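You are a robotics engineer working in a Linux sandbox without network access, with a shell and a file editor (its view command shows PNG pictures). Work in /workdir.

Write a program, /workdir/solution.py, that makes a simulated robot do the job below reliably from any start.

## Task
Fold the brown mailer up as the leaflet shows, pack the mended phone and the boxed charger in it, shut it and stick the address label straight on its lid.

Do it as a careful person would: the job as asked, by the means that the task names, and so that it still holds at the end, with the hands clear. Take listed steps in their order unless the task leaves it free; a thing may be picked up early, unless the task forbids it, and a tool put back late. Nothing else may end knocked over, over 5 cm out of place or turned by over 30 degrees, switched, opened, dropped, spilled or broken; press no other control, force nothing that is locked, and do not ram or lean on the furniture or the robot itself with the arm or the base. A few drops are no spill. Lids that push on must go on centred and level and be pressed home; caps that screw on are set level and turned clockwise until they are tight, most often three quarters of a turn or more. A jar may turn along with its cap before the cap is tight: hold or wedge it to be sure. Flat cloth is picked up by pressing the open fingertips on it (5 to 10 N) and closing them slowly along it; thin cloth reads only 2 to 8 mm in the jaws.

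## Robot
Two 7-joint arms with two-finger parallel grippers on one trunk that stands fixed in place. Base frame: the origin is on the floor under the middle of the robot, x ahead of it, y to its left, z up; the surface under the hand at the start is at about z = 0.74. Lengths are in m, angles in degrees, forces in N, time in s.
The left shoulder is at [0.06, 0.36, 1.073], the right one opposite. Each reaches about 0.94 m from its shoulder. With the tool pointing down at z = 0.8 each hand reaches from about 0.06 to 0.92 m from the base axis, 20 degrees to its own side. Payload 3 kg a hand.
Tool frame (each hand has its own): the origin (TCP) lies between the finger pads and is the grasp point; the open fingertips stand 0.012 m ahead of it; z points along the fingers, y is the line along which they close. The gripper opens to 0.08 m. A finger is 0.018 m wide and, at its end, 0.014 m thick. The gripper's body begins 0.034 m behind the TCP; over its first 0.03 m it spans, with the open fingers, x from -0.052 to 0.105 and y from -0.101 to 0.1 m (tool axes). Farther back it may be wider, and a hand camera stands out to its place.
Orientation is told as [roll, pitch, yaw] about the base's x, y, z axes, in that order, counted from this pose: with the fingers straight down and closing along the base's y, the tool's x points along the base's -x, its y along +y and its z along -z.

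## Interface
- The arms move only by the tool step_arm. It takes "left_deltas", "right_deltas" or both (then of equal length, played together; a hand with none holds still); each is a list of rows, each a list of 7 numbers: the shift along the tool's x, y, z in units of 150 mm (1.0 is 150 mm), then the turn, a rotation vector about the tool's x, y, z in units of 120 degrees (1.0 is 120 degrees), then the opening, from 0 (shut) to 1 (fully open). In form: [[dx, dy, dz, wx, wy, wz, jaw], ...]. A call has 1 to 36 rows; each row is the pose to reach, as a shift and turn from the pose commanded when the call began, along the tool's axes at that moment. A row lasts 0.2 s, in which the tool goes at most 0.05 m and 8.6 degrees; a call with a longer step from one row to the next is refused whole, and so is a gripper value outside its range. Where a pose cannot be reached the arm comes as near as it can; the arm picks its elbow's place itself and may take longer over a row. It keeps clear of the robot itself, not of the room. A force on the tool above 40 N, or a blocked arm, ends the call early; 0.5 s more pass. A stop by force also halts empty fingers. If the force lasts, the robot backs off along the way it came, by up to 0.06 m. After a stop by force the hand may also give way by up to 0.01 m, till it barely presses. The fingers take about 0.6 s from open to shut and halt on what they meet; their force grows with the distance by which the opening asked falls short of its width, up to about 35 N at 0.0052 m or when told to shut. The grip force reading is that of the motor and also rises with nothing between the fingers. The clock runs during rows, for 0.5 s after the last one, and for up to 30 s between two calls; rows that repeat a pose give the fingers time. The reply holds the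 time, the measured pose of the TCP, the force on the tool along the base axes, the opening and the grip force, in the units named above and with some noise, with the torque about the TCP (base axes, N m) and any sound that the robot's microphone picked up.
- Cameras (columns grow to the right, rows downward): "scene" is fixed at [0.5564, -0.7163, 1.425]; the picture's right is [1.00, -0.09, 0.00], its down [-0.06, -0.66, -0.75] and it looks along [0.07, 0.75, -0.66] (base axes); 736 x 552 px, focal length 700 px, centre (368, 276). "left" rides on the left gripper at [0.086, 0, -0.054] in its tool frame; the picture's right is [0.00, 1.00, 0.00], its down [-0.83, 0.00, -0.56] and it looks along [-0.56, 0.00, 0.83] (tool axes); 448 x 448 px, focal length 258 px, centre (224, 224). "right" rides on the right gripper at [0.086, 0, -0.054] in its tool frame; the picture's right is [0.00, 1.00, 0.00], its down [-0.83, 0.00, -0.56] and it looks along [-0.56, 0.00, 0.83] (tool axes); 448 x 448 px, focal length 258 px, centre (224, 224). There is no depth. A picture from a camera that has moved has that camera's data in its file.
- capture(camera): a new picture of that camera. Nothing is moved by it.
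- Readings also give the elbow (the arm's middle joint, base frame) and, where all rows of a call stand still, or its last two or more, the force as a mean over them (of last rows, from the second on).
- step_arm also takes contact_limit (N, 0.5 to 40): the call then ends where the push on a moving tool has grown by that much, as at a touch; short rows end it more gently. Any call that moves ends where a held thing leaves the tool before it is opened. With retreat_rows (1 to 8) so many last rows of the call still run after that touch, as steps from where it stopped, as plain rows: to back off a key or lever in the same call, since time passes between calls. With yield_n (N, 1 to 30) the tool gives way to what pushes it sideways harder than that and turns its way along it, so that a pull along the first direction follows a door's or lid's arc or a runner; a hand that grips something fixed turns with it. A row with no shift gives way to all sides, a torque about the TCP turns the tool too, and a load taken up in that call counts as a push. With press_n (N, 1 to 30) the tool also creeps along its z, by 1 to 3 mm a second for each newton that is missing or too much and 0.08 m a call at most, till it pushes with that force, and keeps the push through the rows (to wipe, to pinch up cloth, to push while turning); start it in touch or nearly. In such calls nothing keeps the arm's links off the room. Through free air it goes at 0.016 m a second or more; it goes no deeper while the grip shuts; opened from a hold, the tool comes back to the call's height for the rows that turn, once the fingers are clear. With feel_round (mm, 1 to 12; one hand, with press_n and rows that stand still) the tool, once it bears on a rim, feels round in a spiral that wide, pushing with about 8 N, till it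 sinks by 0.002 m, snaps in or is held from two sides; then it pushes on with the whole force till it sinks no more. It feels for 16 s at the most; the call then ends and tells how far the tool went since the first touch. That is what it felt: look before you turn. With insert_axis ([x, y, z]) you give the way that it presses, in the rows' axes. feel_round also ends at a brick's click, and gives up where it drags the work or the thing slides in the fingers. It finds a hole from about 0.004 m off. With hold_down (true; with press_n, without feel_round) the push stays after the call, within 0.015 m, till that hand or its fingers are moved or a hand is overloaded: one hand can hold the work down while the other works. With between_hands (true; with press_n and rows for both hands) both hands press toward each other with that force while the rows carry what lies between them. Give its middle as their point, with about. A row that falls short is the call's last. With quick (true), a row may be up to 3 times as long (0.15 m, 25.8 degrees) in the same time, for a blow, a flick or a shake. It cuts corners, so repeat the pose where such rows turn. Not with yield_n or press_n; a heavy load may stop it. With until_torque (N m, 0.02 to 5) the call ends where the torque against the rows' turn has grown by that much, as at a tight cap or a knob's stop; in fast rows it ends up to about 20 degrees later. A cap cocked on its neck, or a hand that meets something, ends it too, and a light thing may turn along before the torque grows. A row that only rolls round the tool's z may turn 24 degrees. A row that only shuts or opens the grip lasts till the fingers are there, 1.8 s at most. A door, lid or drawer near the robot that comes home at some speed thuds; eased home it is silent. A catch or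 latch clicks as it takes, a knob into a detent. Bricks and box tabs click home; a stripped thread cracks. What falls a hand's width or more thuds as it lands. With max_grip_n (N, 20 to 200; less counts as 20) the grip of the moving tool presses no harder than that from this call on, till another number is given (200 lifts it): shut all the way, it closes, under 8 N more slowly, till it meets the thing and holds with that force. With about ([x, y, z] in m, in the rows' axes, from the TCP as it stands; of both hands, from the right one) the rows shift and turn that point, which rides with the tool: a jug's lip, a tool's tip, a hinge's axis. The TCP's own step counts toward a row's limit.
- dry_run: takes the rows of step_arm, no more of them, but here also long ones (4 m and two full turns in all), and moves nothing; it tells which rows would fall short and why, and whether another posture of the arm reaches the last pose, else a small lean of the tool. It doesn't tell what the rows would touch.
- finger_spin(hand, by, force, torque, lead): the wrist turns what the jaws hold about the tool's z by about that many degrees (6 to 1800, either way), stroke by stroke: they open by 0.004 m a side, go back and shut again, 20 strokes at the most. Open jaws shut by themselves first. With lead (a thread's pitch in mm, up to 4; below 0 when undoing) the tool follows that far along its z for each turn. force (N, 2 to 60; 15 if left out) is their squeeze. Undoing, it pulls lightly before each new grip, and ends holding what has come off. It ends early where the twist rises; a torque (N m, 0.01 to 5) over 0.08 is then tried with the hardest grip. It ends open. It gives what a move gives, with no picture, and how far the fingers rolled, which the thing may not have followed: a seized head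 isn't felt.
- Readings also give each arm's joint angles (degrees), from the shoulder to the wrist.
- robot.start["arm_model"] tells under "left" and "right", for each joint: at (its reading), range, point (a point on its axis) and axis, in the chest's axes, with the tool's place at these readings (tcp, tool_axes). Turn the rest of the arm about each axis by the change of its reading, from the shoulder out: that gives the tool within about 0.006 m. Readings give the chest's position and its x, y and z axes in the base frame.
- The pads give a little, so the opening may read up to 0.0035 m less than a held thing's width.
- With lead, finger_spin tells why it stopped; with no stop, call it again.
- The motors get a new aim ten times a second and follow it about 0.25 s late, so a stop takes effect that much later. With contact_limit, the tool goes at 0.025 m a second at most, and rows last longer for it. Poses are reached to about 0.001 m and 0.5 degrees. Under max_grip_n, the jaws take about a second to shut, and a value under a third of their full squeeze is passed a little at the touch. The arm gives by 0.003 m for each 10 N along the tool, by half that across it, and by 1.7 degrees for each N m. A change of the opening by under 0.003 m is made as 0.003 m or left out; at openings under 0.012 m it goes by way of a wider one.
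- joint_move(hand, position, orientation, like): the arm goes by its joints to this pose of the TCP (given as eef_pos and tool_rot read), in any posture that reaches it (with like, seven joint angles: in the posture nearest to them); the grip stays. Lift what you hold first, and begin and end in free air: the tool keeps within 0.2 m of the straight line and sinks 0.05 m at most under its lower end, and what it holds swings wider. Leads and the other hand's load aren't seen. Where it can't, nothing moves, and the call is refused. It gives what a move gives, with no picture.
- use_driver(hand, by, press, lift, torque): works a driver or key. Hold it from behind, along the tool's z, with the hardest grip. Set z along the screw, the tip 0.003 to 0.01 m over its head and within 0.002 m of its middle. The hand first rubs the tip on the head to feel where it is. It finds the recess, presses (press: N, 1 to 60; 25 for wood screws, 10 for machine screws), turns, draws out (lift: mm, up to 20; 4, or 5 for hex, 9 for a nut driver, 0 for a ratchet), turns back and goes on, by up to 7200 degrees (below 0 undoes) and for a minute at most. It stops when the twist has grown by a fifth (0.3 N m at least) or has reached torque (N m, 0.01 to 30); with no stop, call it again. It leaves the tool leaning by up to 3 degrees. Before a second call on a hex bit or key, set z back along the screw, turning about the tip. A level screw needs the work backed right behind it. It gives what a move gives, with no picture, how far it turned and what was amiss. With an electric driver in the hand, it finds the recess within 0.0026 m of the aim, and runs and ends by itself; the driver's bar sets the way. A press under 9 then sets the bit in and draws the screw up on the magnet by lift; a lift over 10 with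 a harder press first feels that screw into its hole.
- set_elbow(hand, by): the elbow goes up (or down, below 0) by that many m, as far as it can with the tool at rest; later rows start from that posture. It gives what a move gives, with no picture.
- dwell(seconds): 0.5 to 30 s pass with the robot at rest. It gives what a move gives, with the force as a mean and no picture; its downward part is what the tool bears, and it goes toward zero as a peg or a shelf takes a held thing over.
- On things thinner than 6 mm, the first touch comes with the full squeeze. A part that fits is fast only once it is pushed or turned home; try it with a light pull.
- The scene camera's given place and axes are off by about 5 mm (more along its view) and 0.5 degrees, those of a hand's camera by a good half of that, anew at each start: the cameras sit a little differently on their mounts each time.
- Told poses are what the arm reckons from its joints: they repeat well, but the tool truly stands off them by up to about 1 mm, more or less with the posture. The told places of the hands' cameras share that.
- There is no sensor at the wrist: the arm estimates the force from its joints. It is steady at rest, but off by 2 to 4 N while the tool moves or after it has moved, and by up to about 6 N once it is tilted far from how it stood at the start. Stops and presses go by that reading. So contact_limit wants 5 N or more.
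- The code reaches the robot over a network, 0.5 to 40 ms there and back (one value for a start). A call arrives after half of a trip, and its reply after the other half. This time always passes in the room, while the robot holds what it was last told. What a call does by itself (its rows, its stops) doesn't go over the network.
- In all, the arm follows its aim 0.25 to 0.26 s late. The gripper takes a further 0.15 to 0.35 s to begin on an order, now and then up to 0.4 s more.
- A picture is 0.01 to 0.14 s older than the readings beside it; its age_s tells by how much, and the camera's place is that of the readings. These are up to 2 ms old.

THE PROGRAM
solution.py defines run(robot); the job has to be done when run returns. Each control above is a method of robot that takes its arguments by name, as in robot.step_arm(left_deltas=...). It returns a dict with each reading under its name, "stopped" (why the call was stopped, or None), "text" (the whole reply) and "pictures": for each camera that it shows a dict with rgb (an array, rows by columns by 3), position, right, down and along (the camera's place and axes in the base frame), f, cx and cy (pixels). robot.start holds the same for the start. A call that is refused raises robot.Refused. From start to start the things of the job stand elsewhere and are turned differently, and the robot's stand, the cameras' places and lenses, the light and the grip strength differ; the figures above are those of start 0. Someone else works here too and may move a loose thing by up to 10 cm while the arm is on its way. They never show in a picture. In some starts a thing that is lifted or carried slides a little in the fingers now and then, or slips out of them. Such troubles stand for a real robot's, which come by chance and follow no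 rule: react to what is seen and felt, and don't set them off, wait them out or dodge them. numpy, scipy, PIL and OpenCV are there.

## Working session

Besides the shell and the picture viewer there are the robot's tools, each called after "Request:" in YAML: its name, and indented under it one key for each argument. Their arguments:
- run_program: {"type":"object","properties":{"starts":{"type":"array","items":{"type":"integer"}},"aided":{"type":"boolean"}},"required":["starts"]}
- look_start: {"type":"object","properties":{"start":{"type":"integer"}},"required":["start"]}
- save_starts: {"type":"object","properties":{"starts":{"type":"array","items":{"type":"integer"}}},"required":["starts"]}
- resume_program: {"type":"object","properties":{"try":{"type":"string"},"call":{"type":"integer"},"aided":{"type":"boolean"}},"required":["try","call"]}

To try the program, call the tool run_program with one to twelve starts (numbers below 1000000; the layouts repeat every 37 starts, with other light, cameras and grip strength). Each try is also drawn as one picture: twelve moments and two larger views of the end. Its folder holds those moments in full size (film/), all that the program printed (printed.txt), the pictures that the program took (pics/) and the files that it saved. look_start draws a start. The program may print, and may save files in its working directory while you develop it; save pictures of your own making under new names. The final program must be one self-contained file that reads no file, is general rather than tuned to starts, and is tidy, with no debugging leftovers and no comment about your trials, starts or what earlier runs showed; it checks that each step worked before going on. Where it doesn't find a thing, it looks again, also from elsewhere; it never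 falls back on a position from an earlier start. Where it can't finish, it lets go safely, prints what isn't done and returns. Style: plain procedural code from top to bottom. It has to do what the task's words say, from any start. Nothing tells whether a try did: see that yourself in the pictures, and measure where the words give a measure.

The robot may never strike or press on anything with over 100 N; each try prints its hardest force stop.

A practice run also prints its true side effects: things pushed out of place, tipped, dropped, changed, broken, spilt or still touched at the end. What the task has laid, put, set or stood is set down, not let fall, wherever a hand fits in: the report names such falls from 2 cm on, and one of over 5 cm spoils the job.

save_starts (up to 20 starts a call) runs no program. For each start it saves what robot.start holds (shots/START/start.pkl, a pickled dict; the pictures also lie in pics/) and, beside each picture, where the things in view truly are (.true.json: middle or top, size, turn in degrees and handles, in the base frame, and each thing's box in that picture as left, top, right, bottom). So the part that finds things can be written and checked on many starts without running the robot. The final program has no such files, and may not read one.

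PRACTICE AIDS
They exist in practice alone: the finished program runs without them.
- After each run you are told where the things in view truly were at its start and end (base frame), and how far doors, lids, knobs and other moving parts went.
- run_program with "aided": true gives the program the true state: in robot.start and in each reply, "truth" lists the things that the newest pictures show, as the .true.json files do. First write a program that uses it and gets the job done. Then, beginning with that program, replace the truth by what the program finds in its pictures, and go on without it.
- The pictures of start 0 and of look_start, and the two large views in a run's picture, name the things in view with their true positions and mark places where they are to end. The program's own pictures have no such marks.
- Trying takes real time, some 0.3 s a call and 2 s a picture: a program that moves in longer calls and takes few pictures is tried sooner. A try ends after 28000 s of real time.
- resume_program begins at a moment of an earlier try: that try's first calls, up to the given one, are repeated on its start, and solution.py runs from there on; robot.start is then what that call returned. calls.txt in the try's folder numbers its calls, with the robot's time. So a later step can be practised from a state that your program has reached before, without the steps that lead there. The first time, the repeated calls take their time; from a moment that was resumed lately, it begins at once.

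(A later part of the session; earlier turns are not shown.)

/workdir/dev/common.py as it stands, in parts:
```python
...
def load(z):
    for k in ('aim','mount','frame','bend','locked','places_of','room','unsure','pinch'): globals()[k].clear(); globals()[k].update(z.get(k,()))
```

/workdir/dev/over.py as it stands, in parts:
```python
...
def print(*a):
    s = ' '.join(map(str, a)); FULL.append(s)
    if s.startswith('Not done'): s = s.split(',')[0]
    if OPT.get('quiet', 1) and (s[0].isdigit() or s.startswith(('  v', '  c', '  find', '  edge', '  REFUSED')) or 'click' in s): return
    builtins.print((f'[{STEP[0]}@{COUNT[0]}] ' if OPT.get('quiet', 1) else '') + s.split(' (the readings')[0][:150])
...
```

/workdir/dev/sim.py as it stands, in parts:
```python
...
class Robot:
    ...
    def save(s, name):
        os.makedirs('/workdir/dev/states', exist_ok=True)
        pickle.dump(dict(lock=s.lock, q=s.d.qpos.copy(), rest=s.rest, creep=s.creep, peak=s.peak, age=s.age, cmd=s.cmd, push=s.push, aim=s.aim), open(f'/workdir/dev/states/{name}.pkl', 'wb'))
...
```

View /workdir/view/a.png

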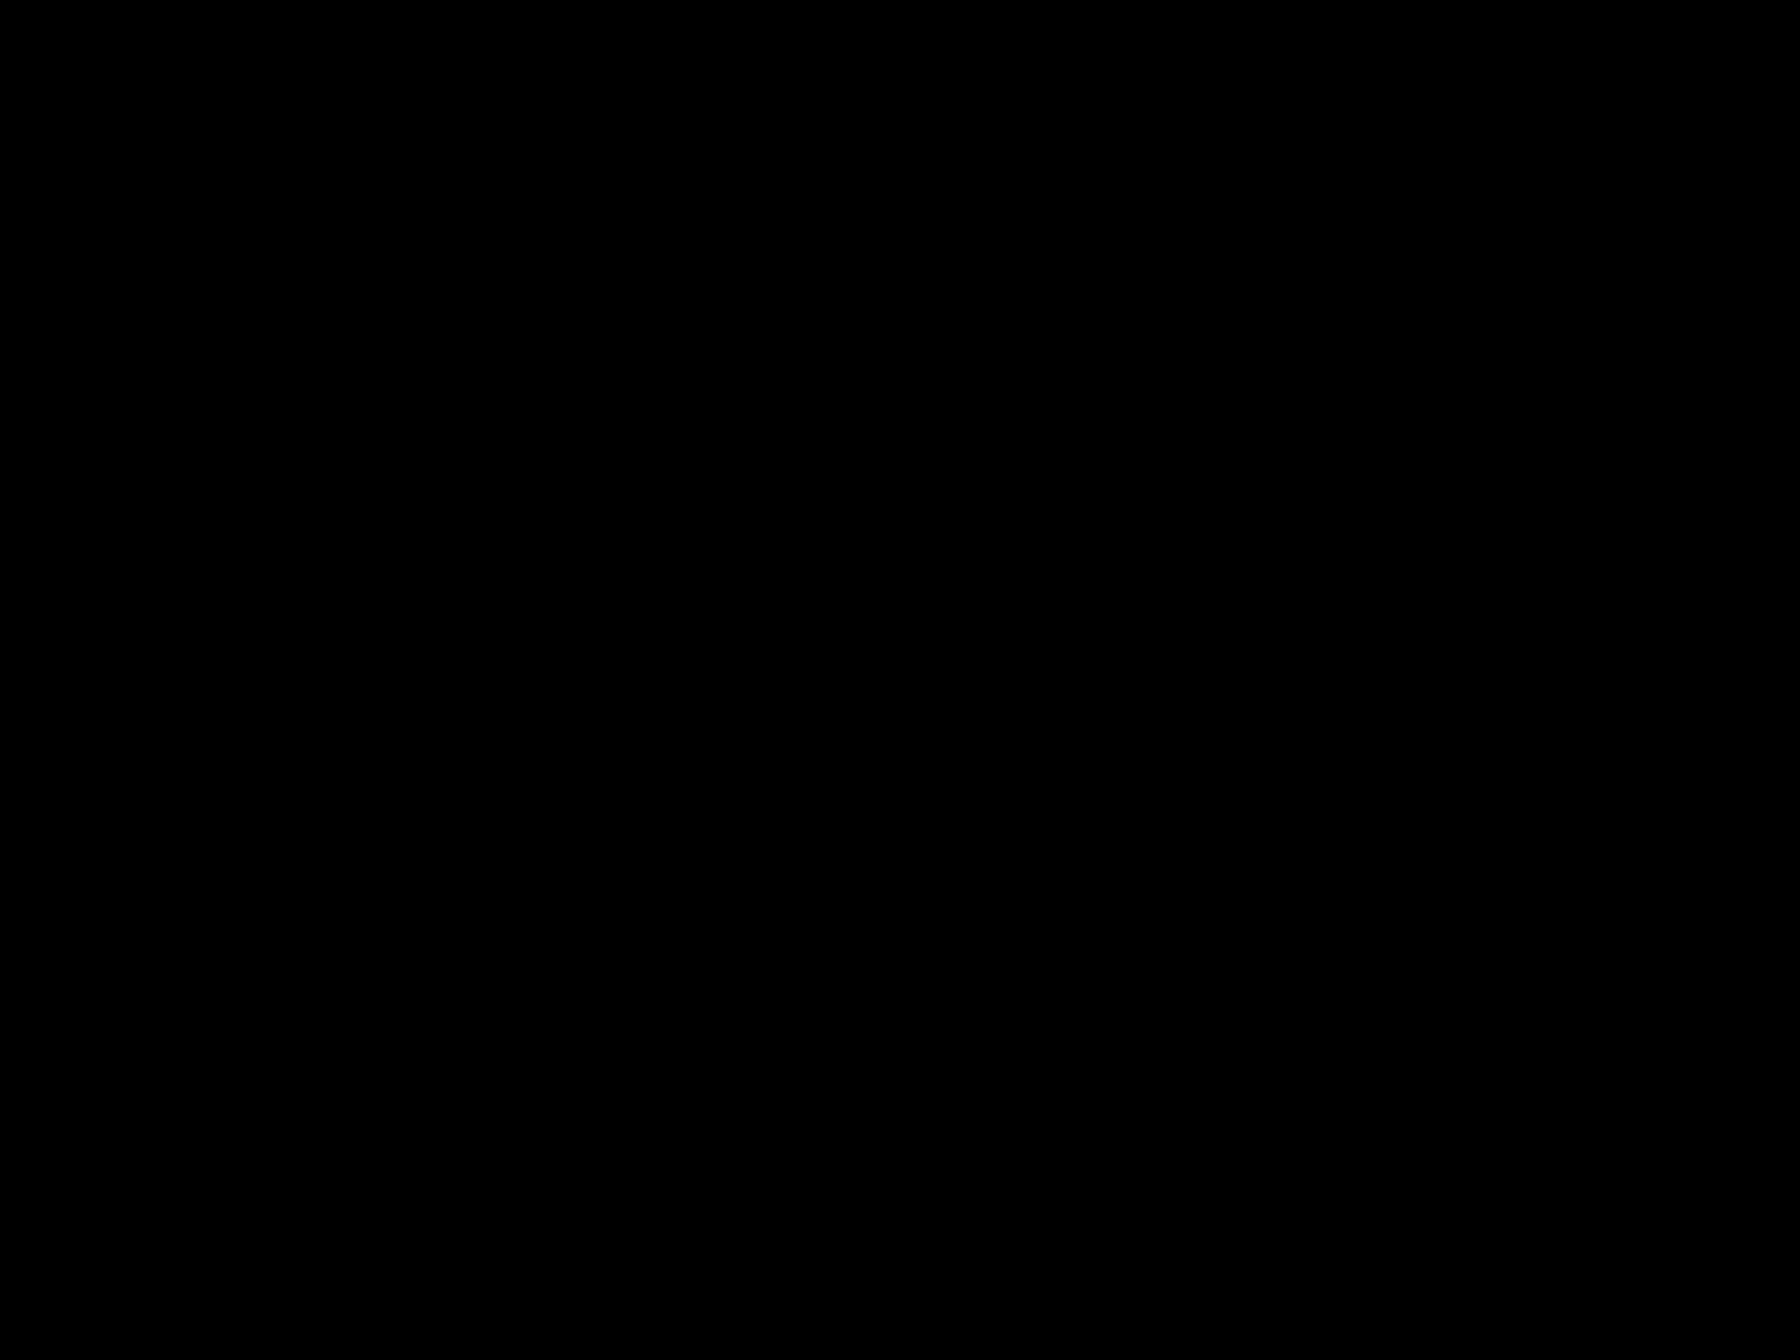

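View /workdir/view/b.png

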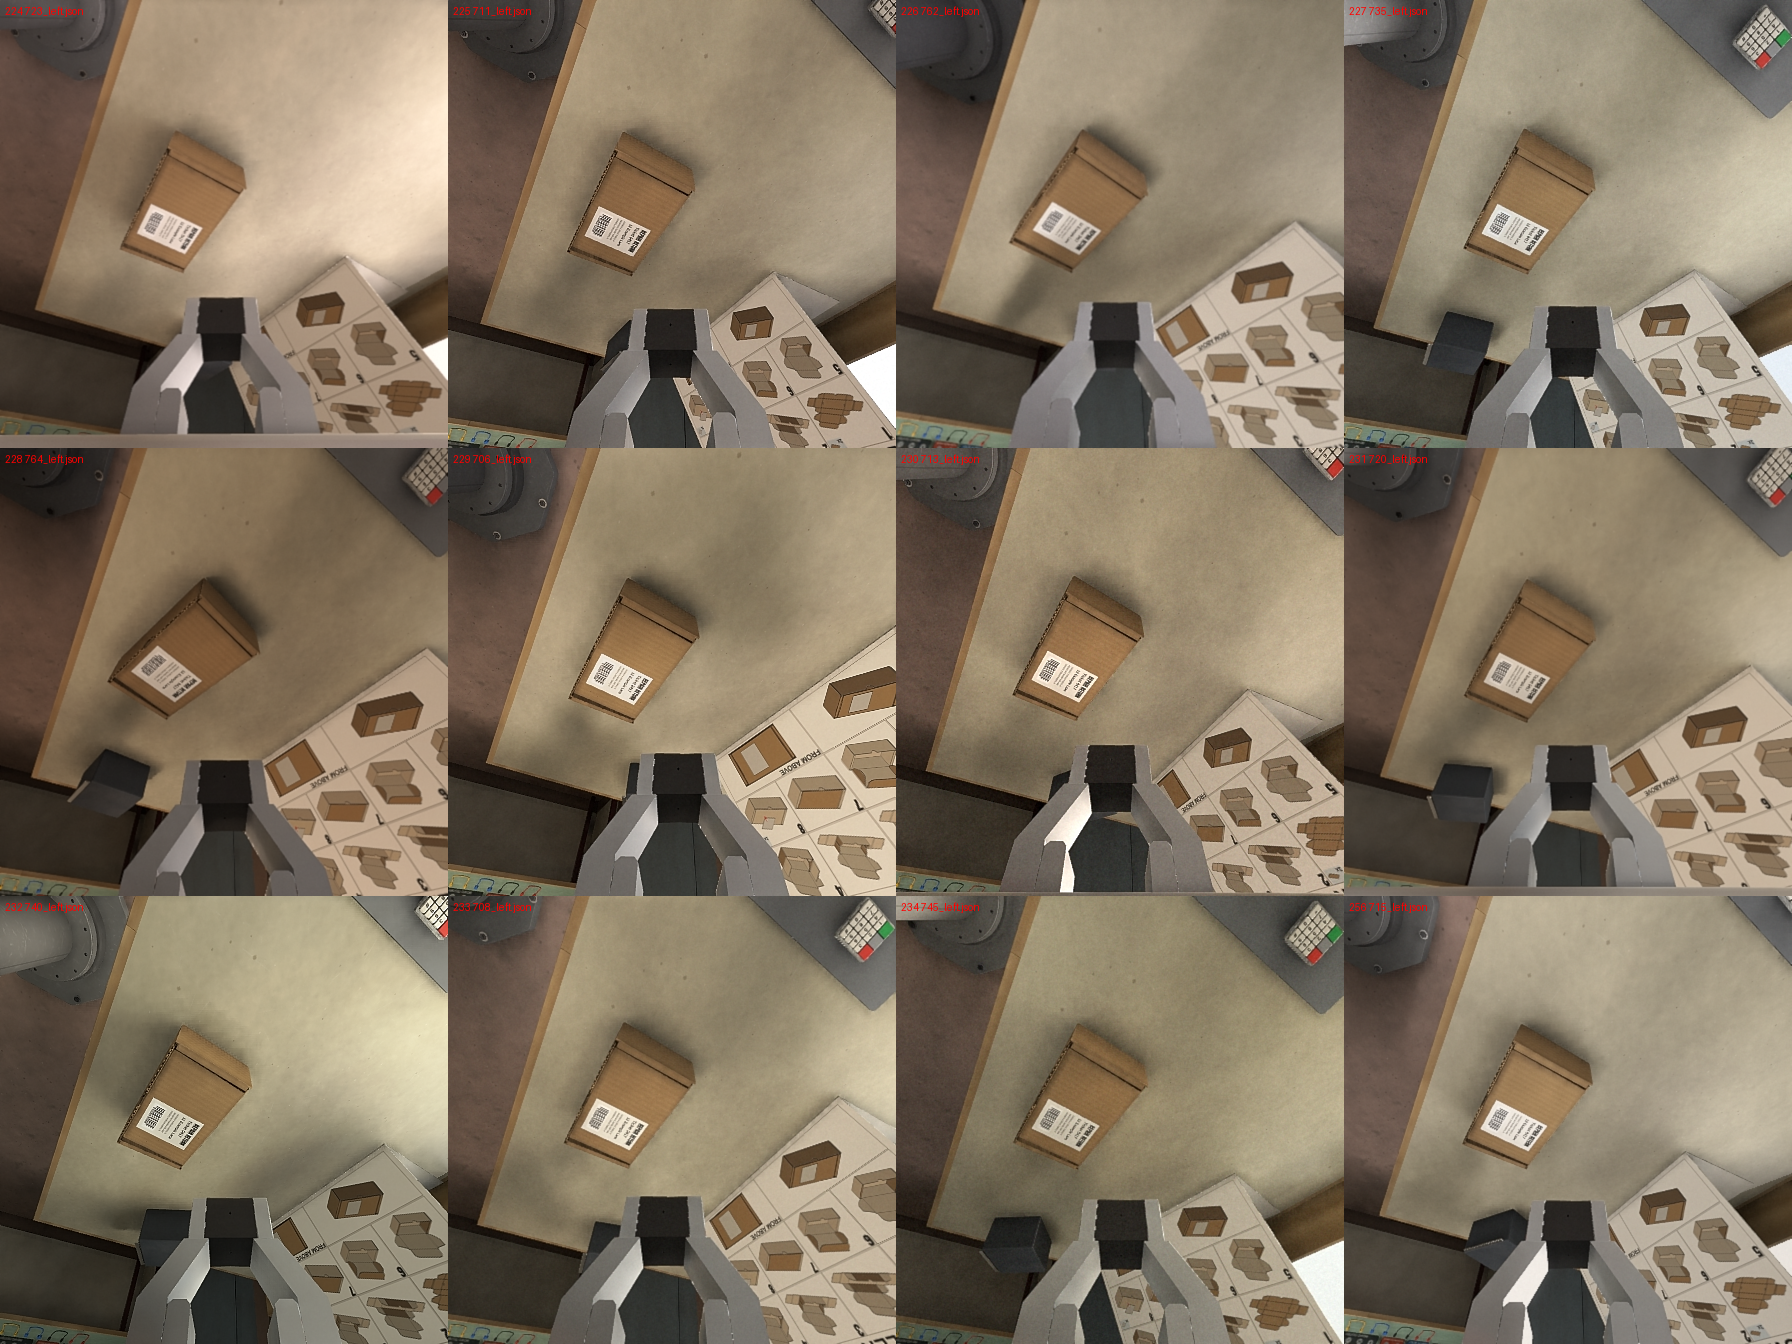

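```bash
cd /workdir && python3 - <<'E'
import glob, json, os
from PIL import Image, ImageDraw
runs=sorted(glob.glob('runs/087_start*'))
A=Image.new('RGB',(448*4,448*3))
for i,r in enumerate(runs):
    js=sorted(glob.glob(r+'/pics/*_left.json'), key=lambda p:int(os.path.basename(p).split('_')[0]))
    c=[(j,json.load(open(j))) for j in js]
    c=[(j,d) for j,d in c if abs(d['position'][2]-0.996)<0.004 and d['along'][2]<-0.7]
    print(r,[(os.path.basename(j),d['position'],d['along'][2]) for j,d in c[-3:]])
    if c:
        j=c[-1][0]
        im=Image.open(j[:-5]+'.png').convert('RGB')
        ImageDraw.Draw(im).text((5,5),r.split('start')[1]+' '+os.path.basename(j),fill=(255,0,0))
        A.paste(im,(448*(i%4),448*(i//4)))
A.save('view/a.png')
E
```

```text
runs/087_start224 [('586_left.json', [0.4217, -0.0237, 0.9971], -0.8278), ('610_left.json', [0.5052, 0.0653, 0.9973], -0.8279)]
runs/087_start225 [('555_left.json', [0.4151, -0.0234, 0.9979], -0.8265), ('598_left.json', [0.4995, 0.0651, 0.9968], -0.8287)]
runs/087_start226 [('625_left.json', [0.4199, 0.0765, 0.9971], -0.8247), ('650_left.json', [0.5136, 0.1505, 0.9973], -0.8256)]
runs/087_start227 [('581_left.json', [0.4178, 0.0165, 0.9965], -0.8273), ('623_left.json', [0.5032, 0.1053, 0.9976], -0.8299)]
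runs/087_start228 [('627_left.json', [0.5184, 0.0311, 0.9974], -0.8267), ('652_left.json', [0.6213, 0.0945, 0.9967], -0.8262)]
runs/087_start229 [('569_left.json', [0.5137, 0.0804, 0.9975], -0.8257), ('594_left.json', [0.5989, 0.1676, 0.9974], -0.8261)]
runs/087_start230 [('575_left.json', [0.4232, -0.0141, 0.9976], -0.8278), ('600_left.json', [0.5089, 0.0712, 0.9973], -0.8297)]
runs/087_start231 [('583_left.json', [0.5133, 0.0026, 0.9972], -0.8267), ('607_left.json', [0.6009, 0.0873, 0.9975], -0.8285)]
runs/087_start232 [('603_left.json', [0.4179, 0.093, 0.9972], -0.8285), ('627_left.json', [0.5047, 0.1776, 0.9967], -0.8259)]
runs/087_start233 [('571_left.json', [0.5625, -0.0346, 0.9975], -0.8273), ('596_left.json', [0.6469, 0.0529, 0.9968], -0.8242)]
runs/087_start234 [('606_left.json', [0.4162, -0.0291, 0.9965], -0.8283), ('631_left.json', [0.5048, 0.0538, 0.9971], -0.827)]
runs/087_start256 [('578_left.json', [0.5642, 0.0676, 0.9971], -0.8259), ('603_left.json', [0.6475, 0.1568, 0.9974], -0.8271)]
```

View /workdir/view/a.png

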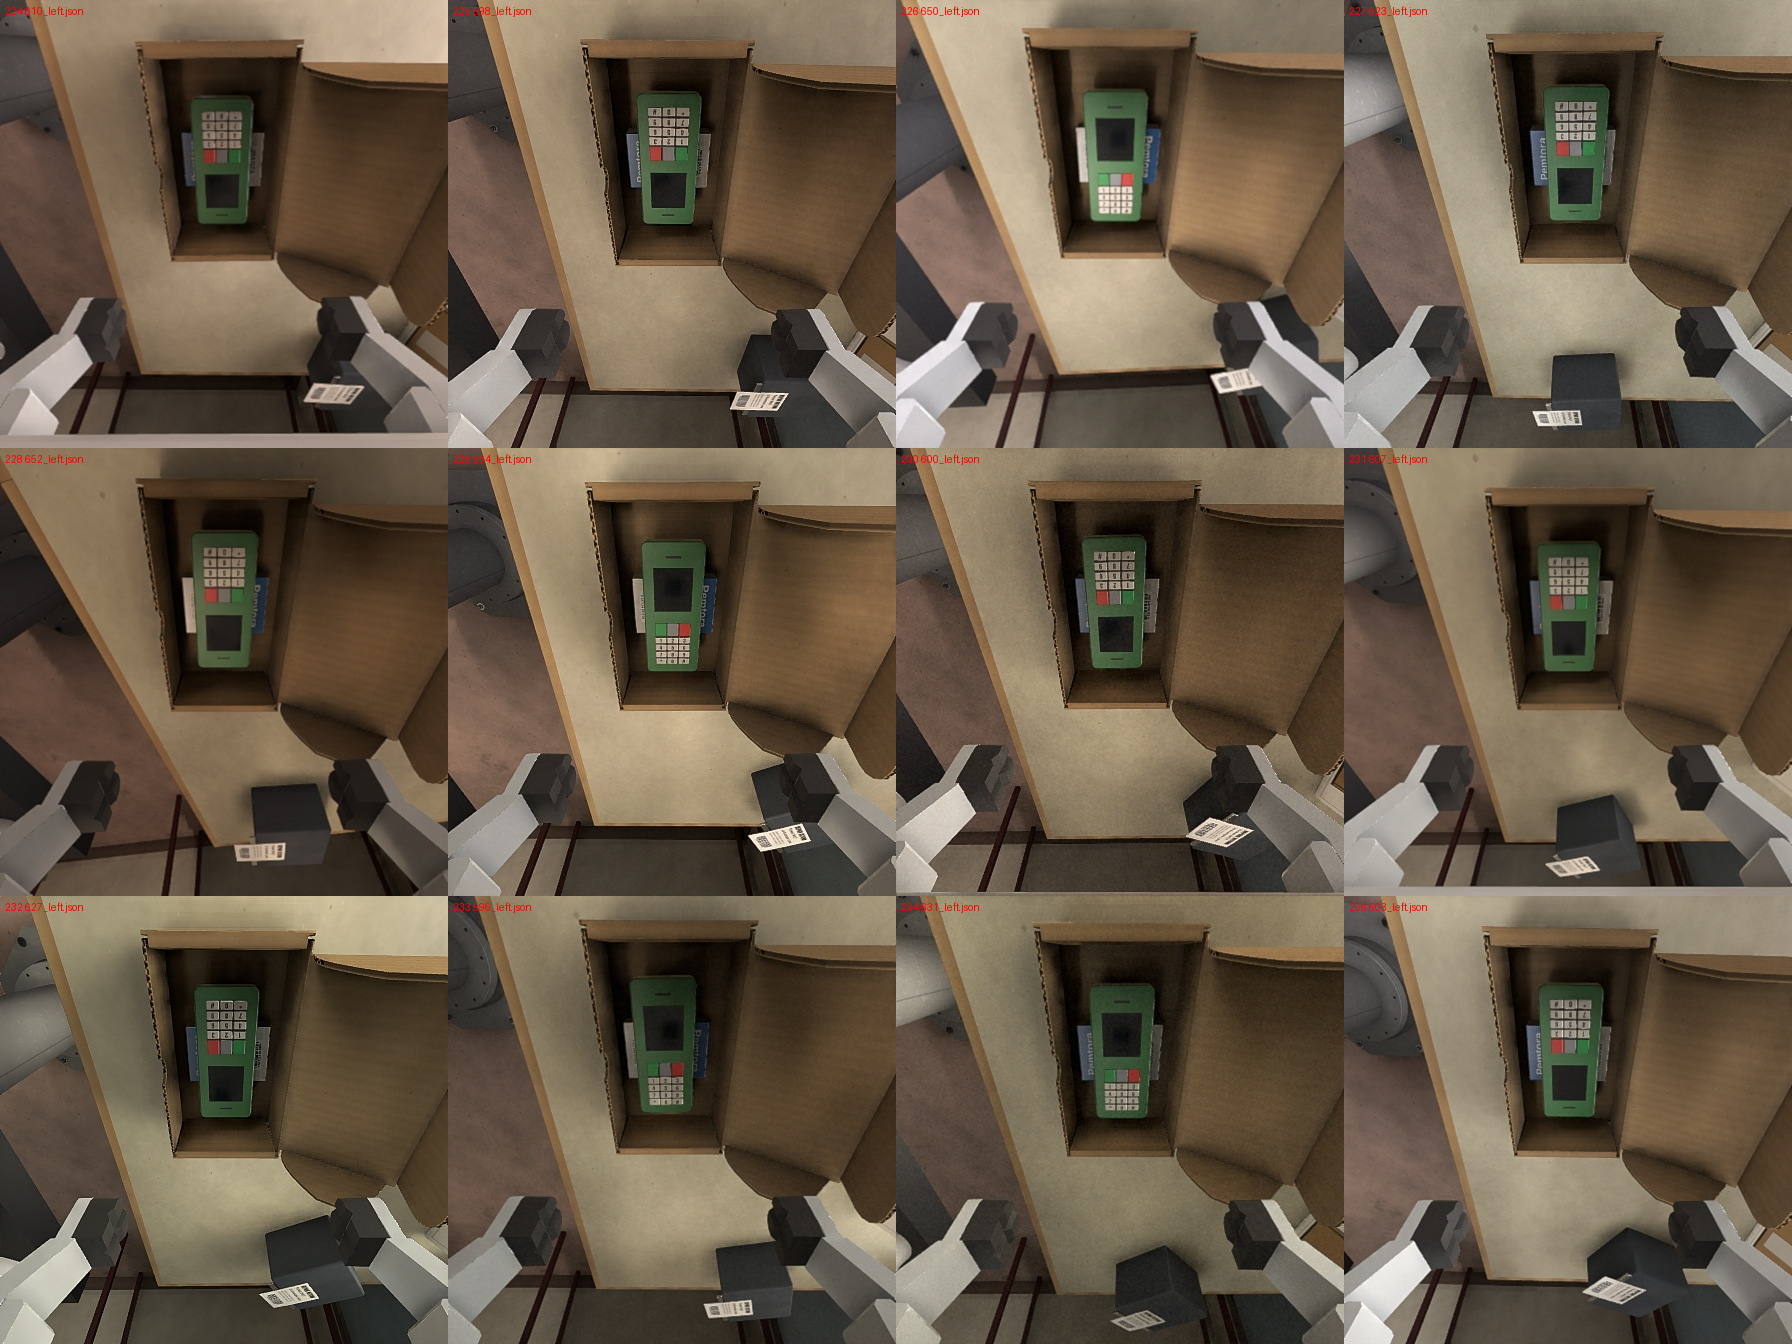

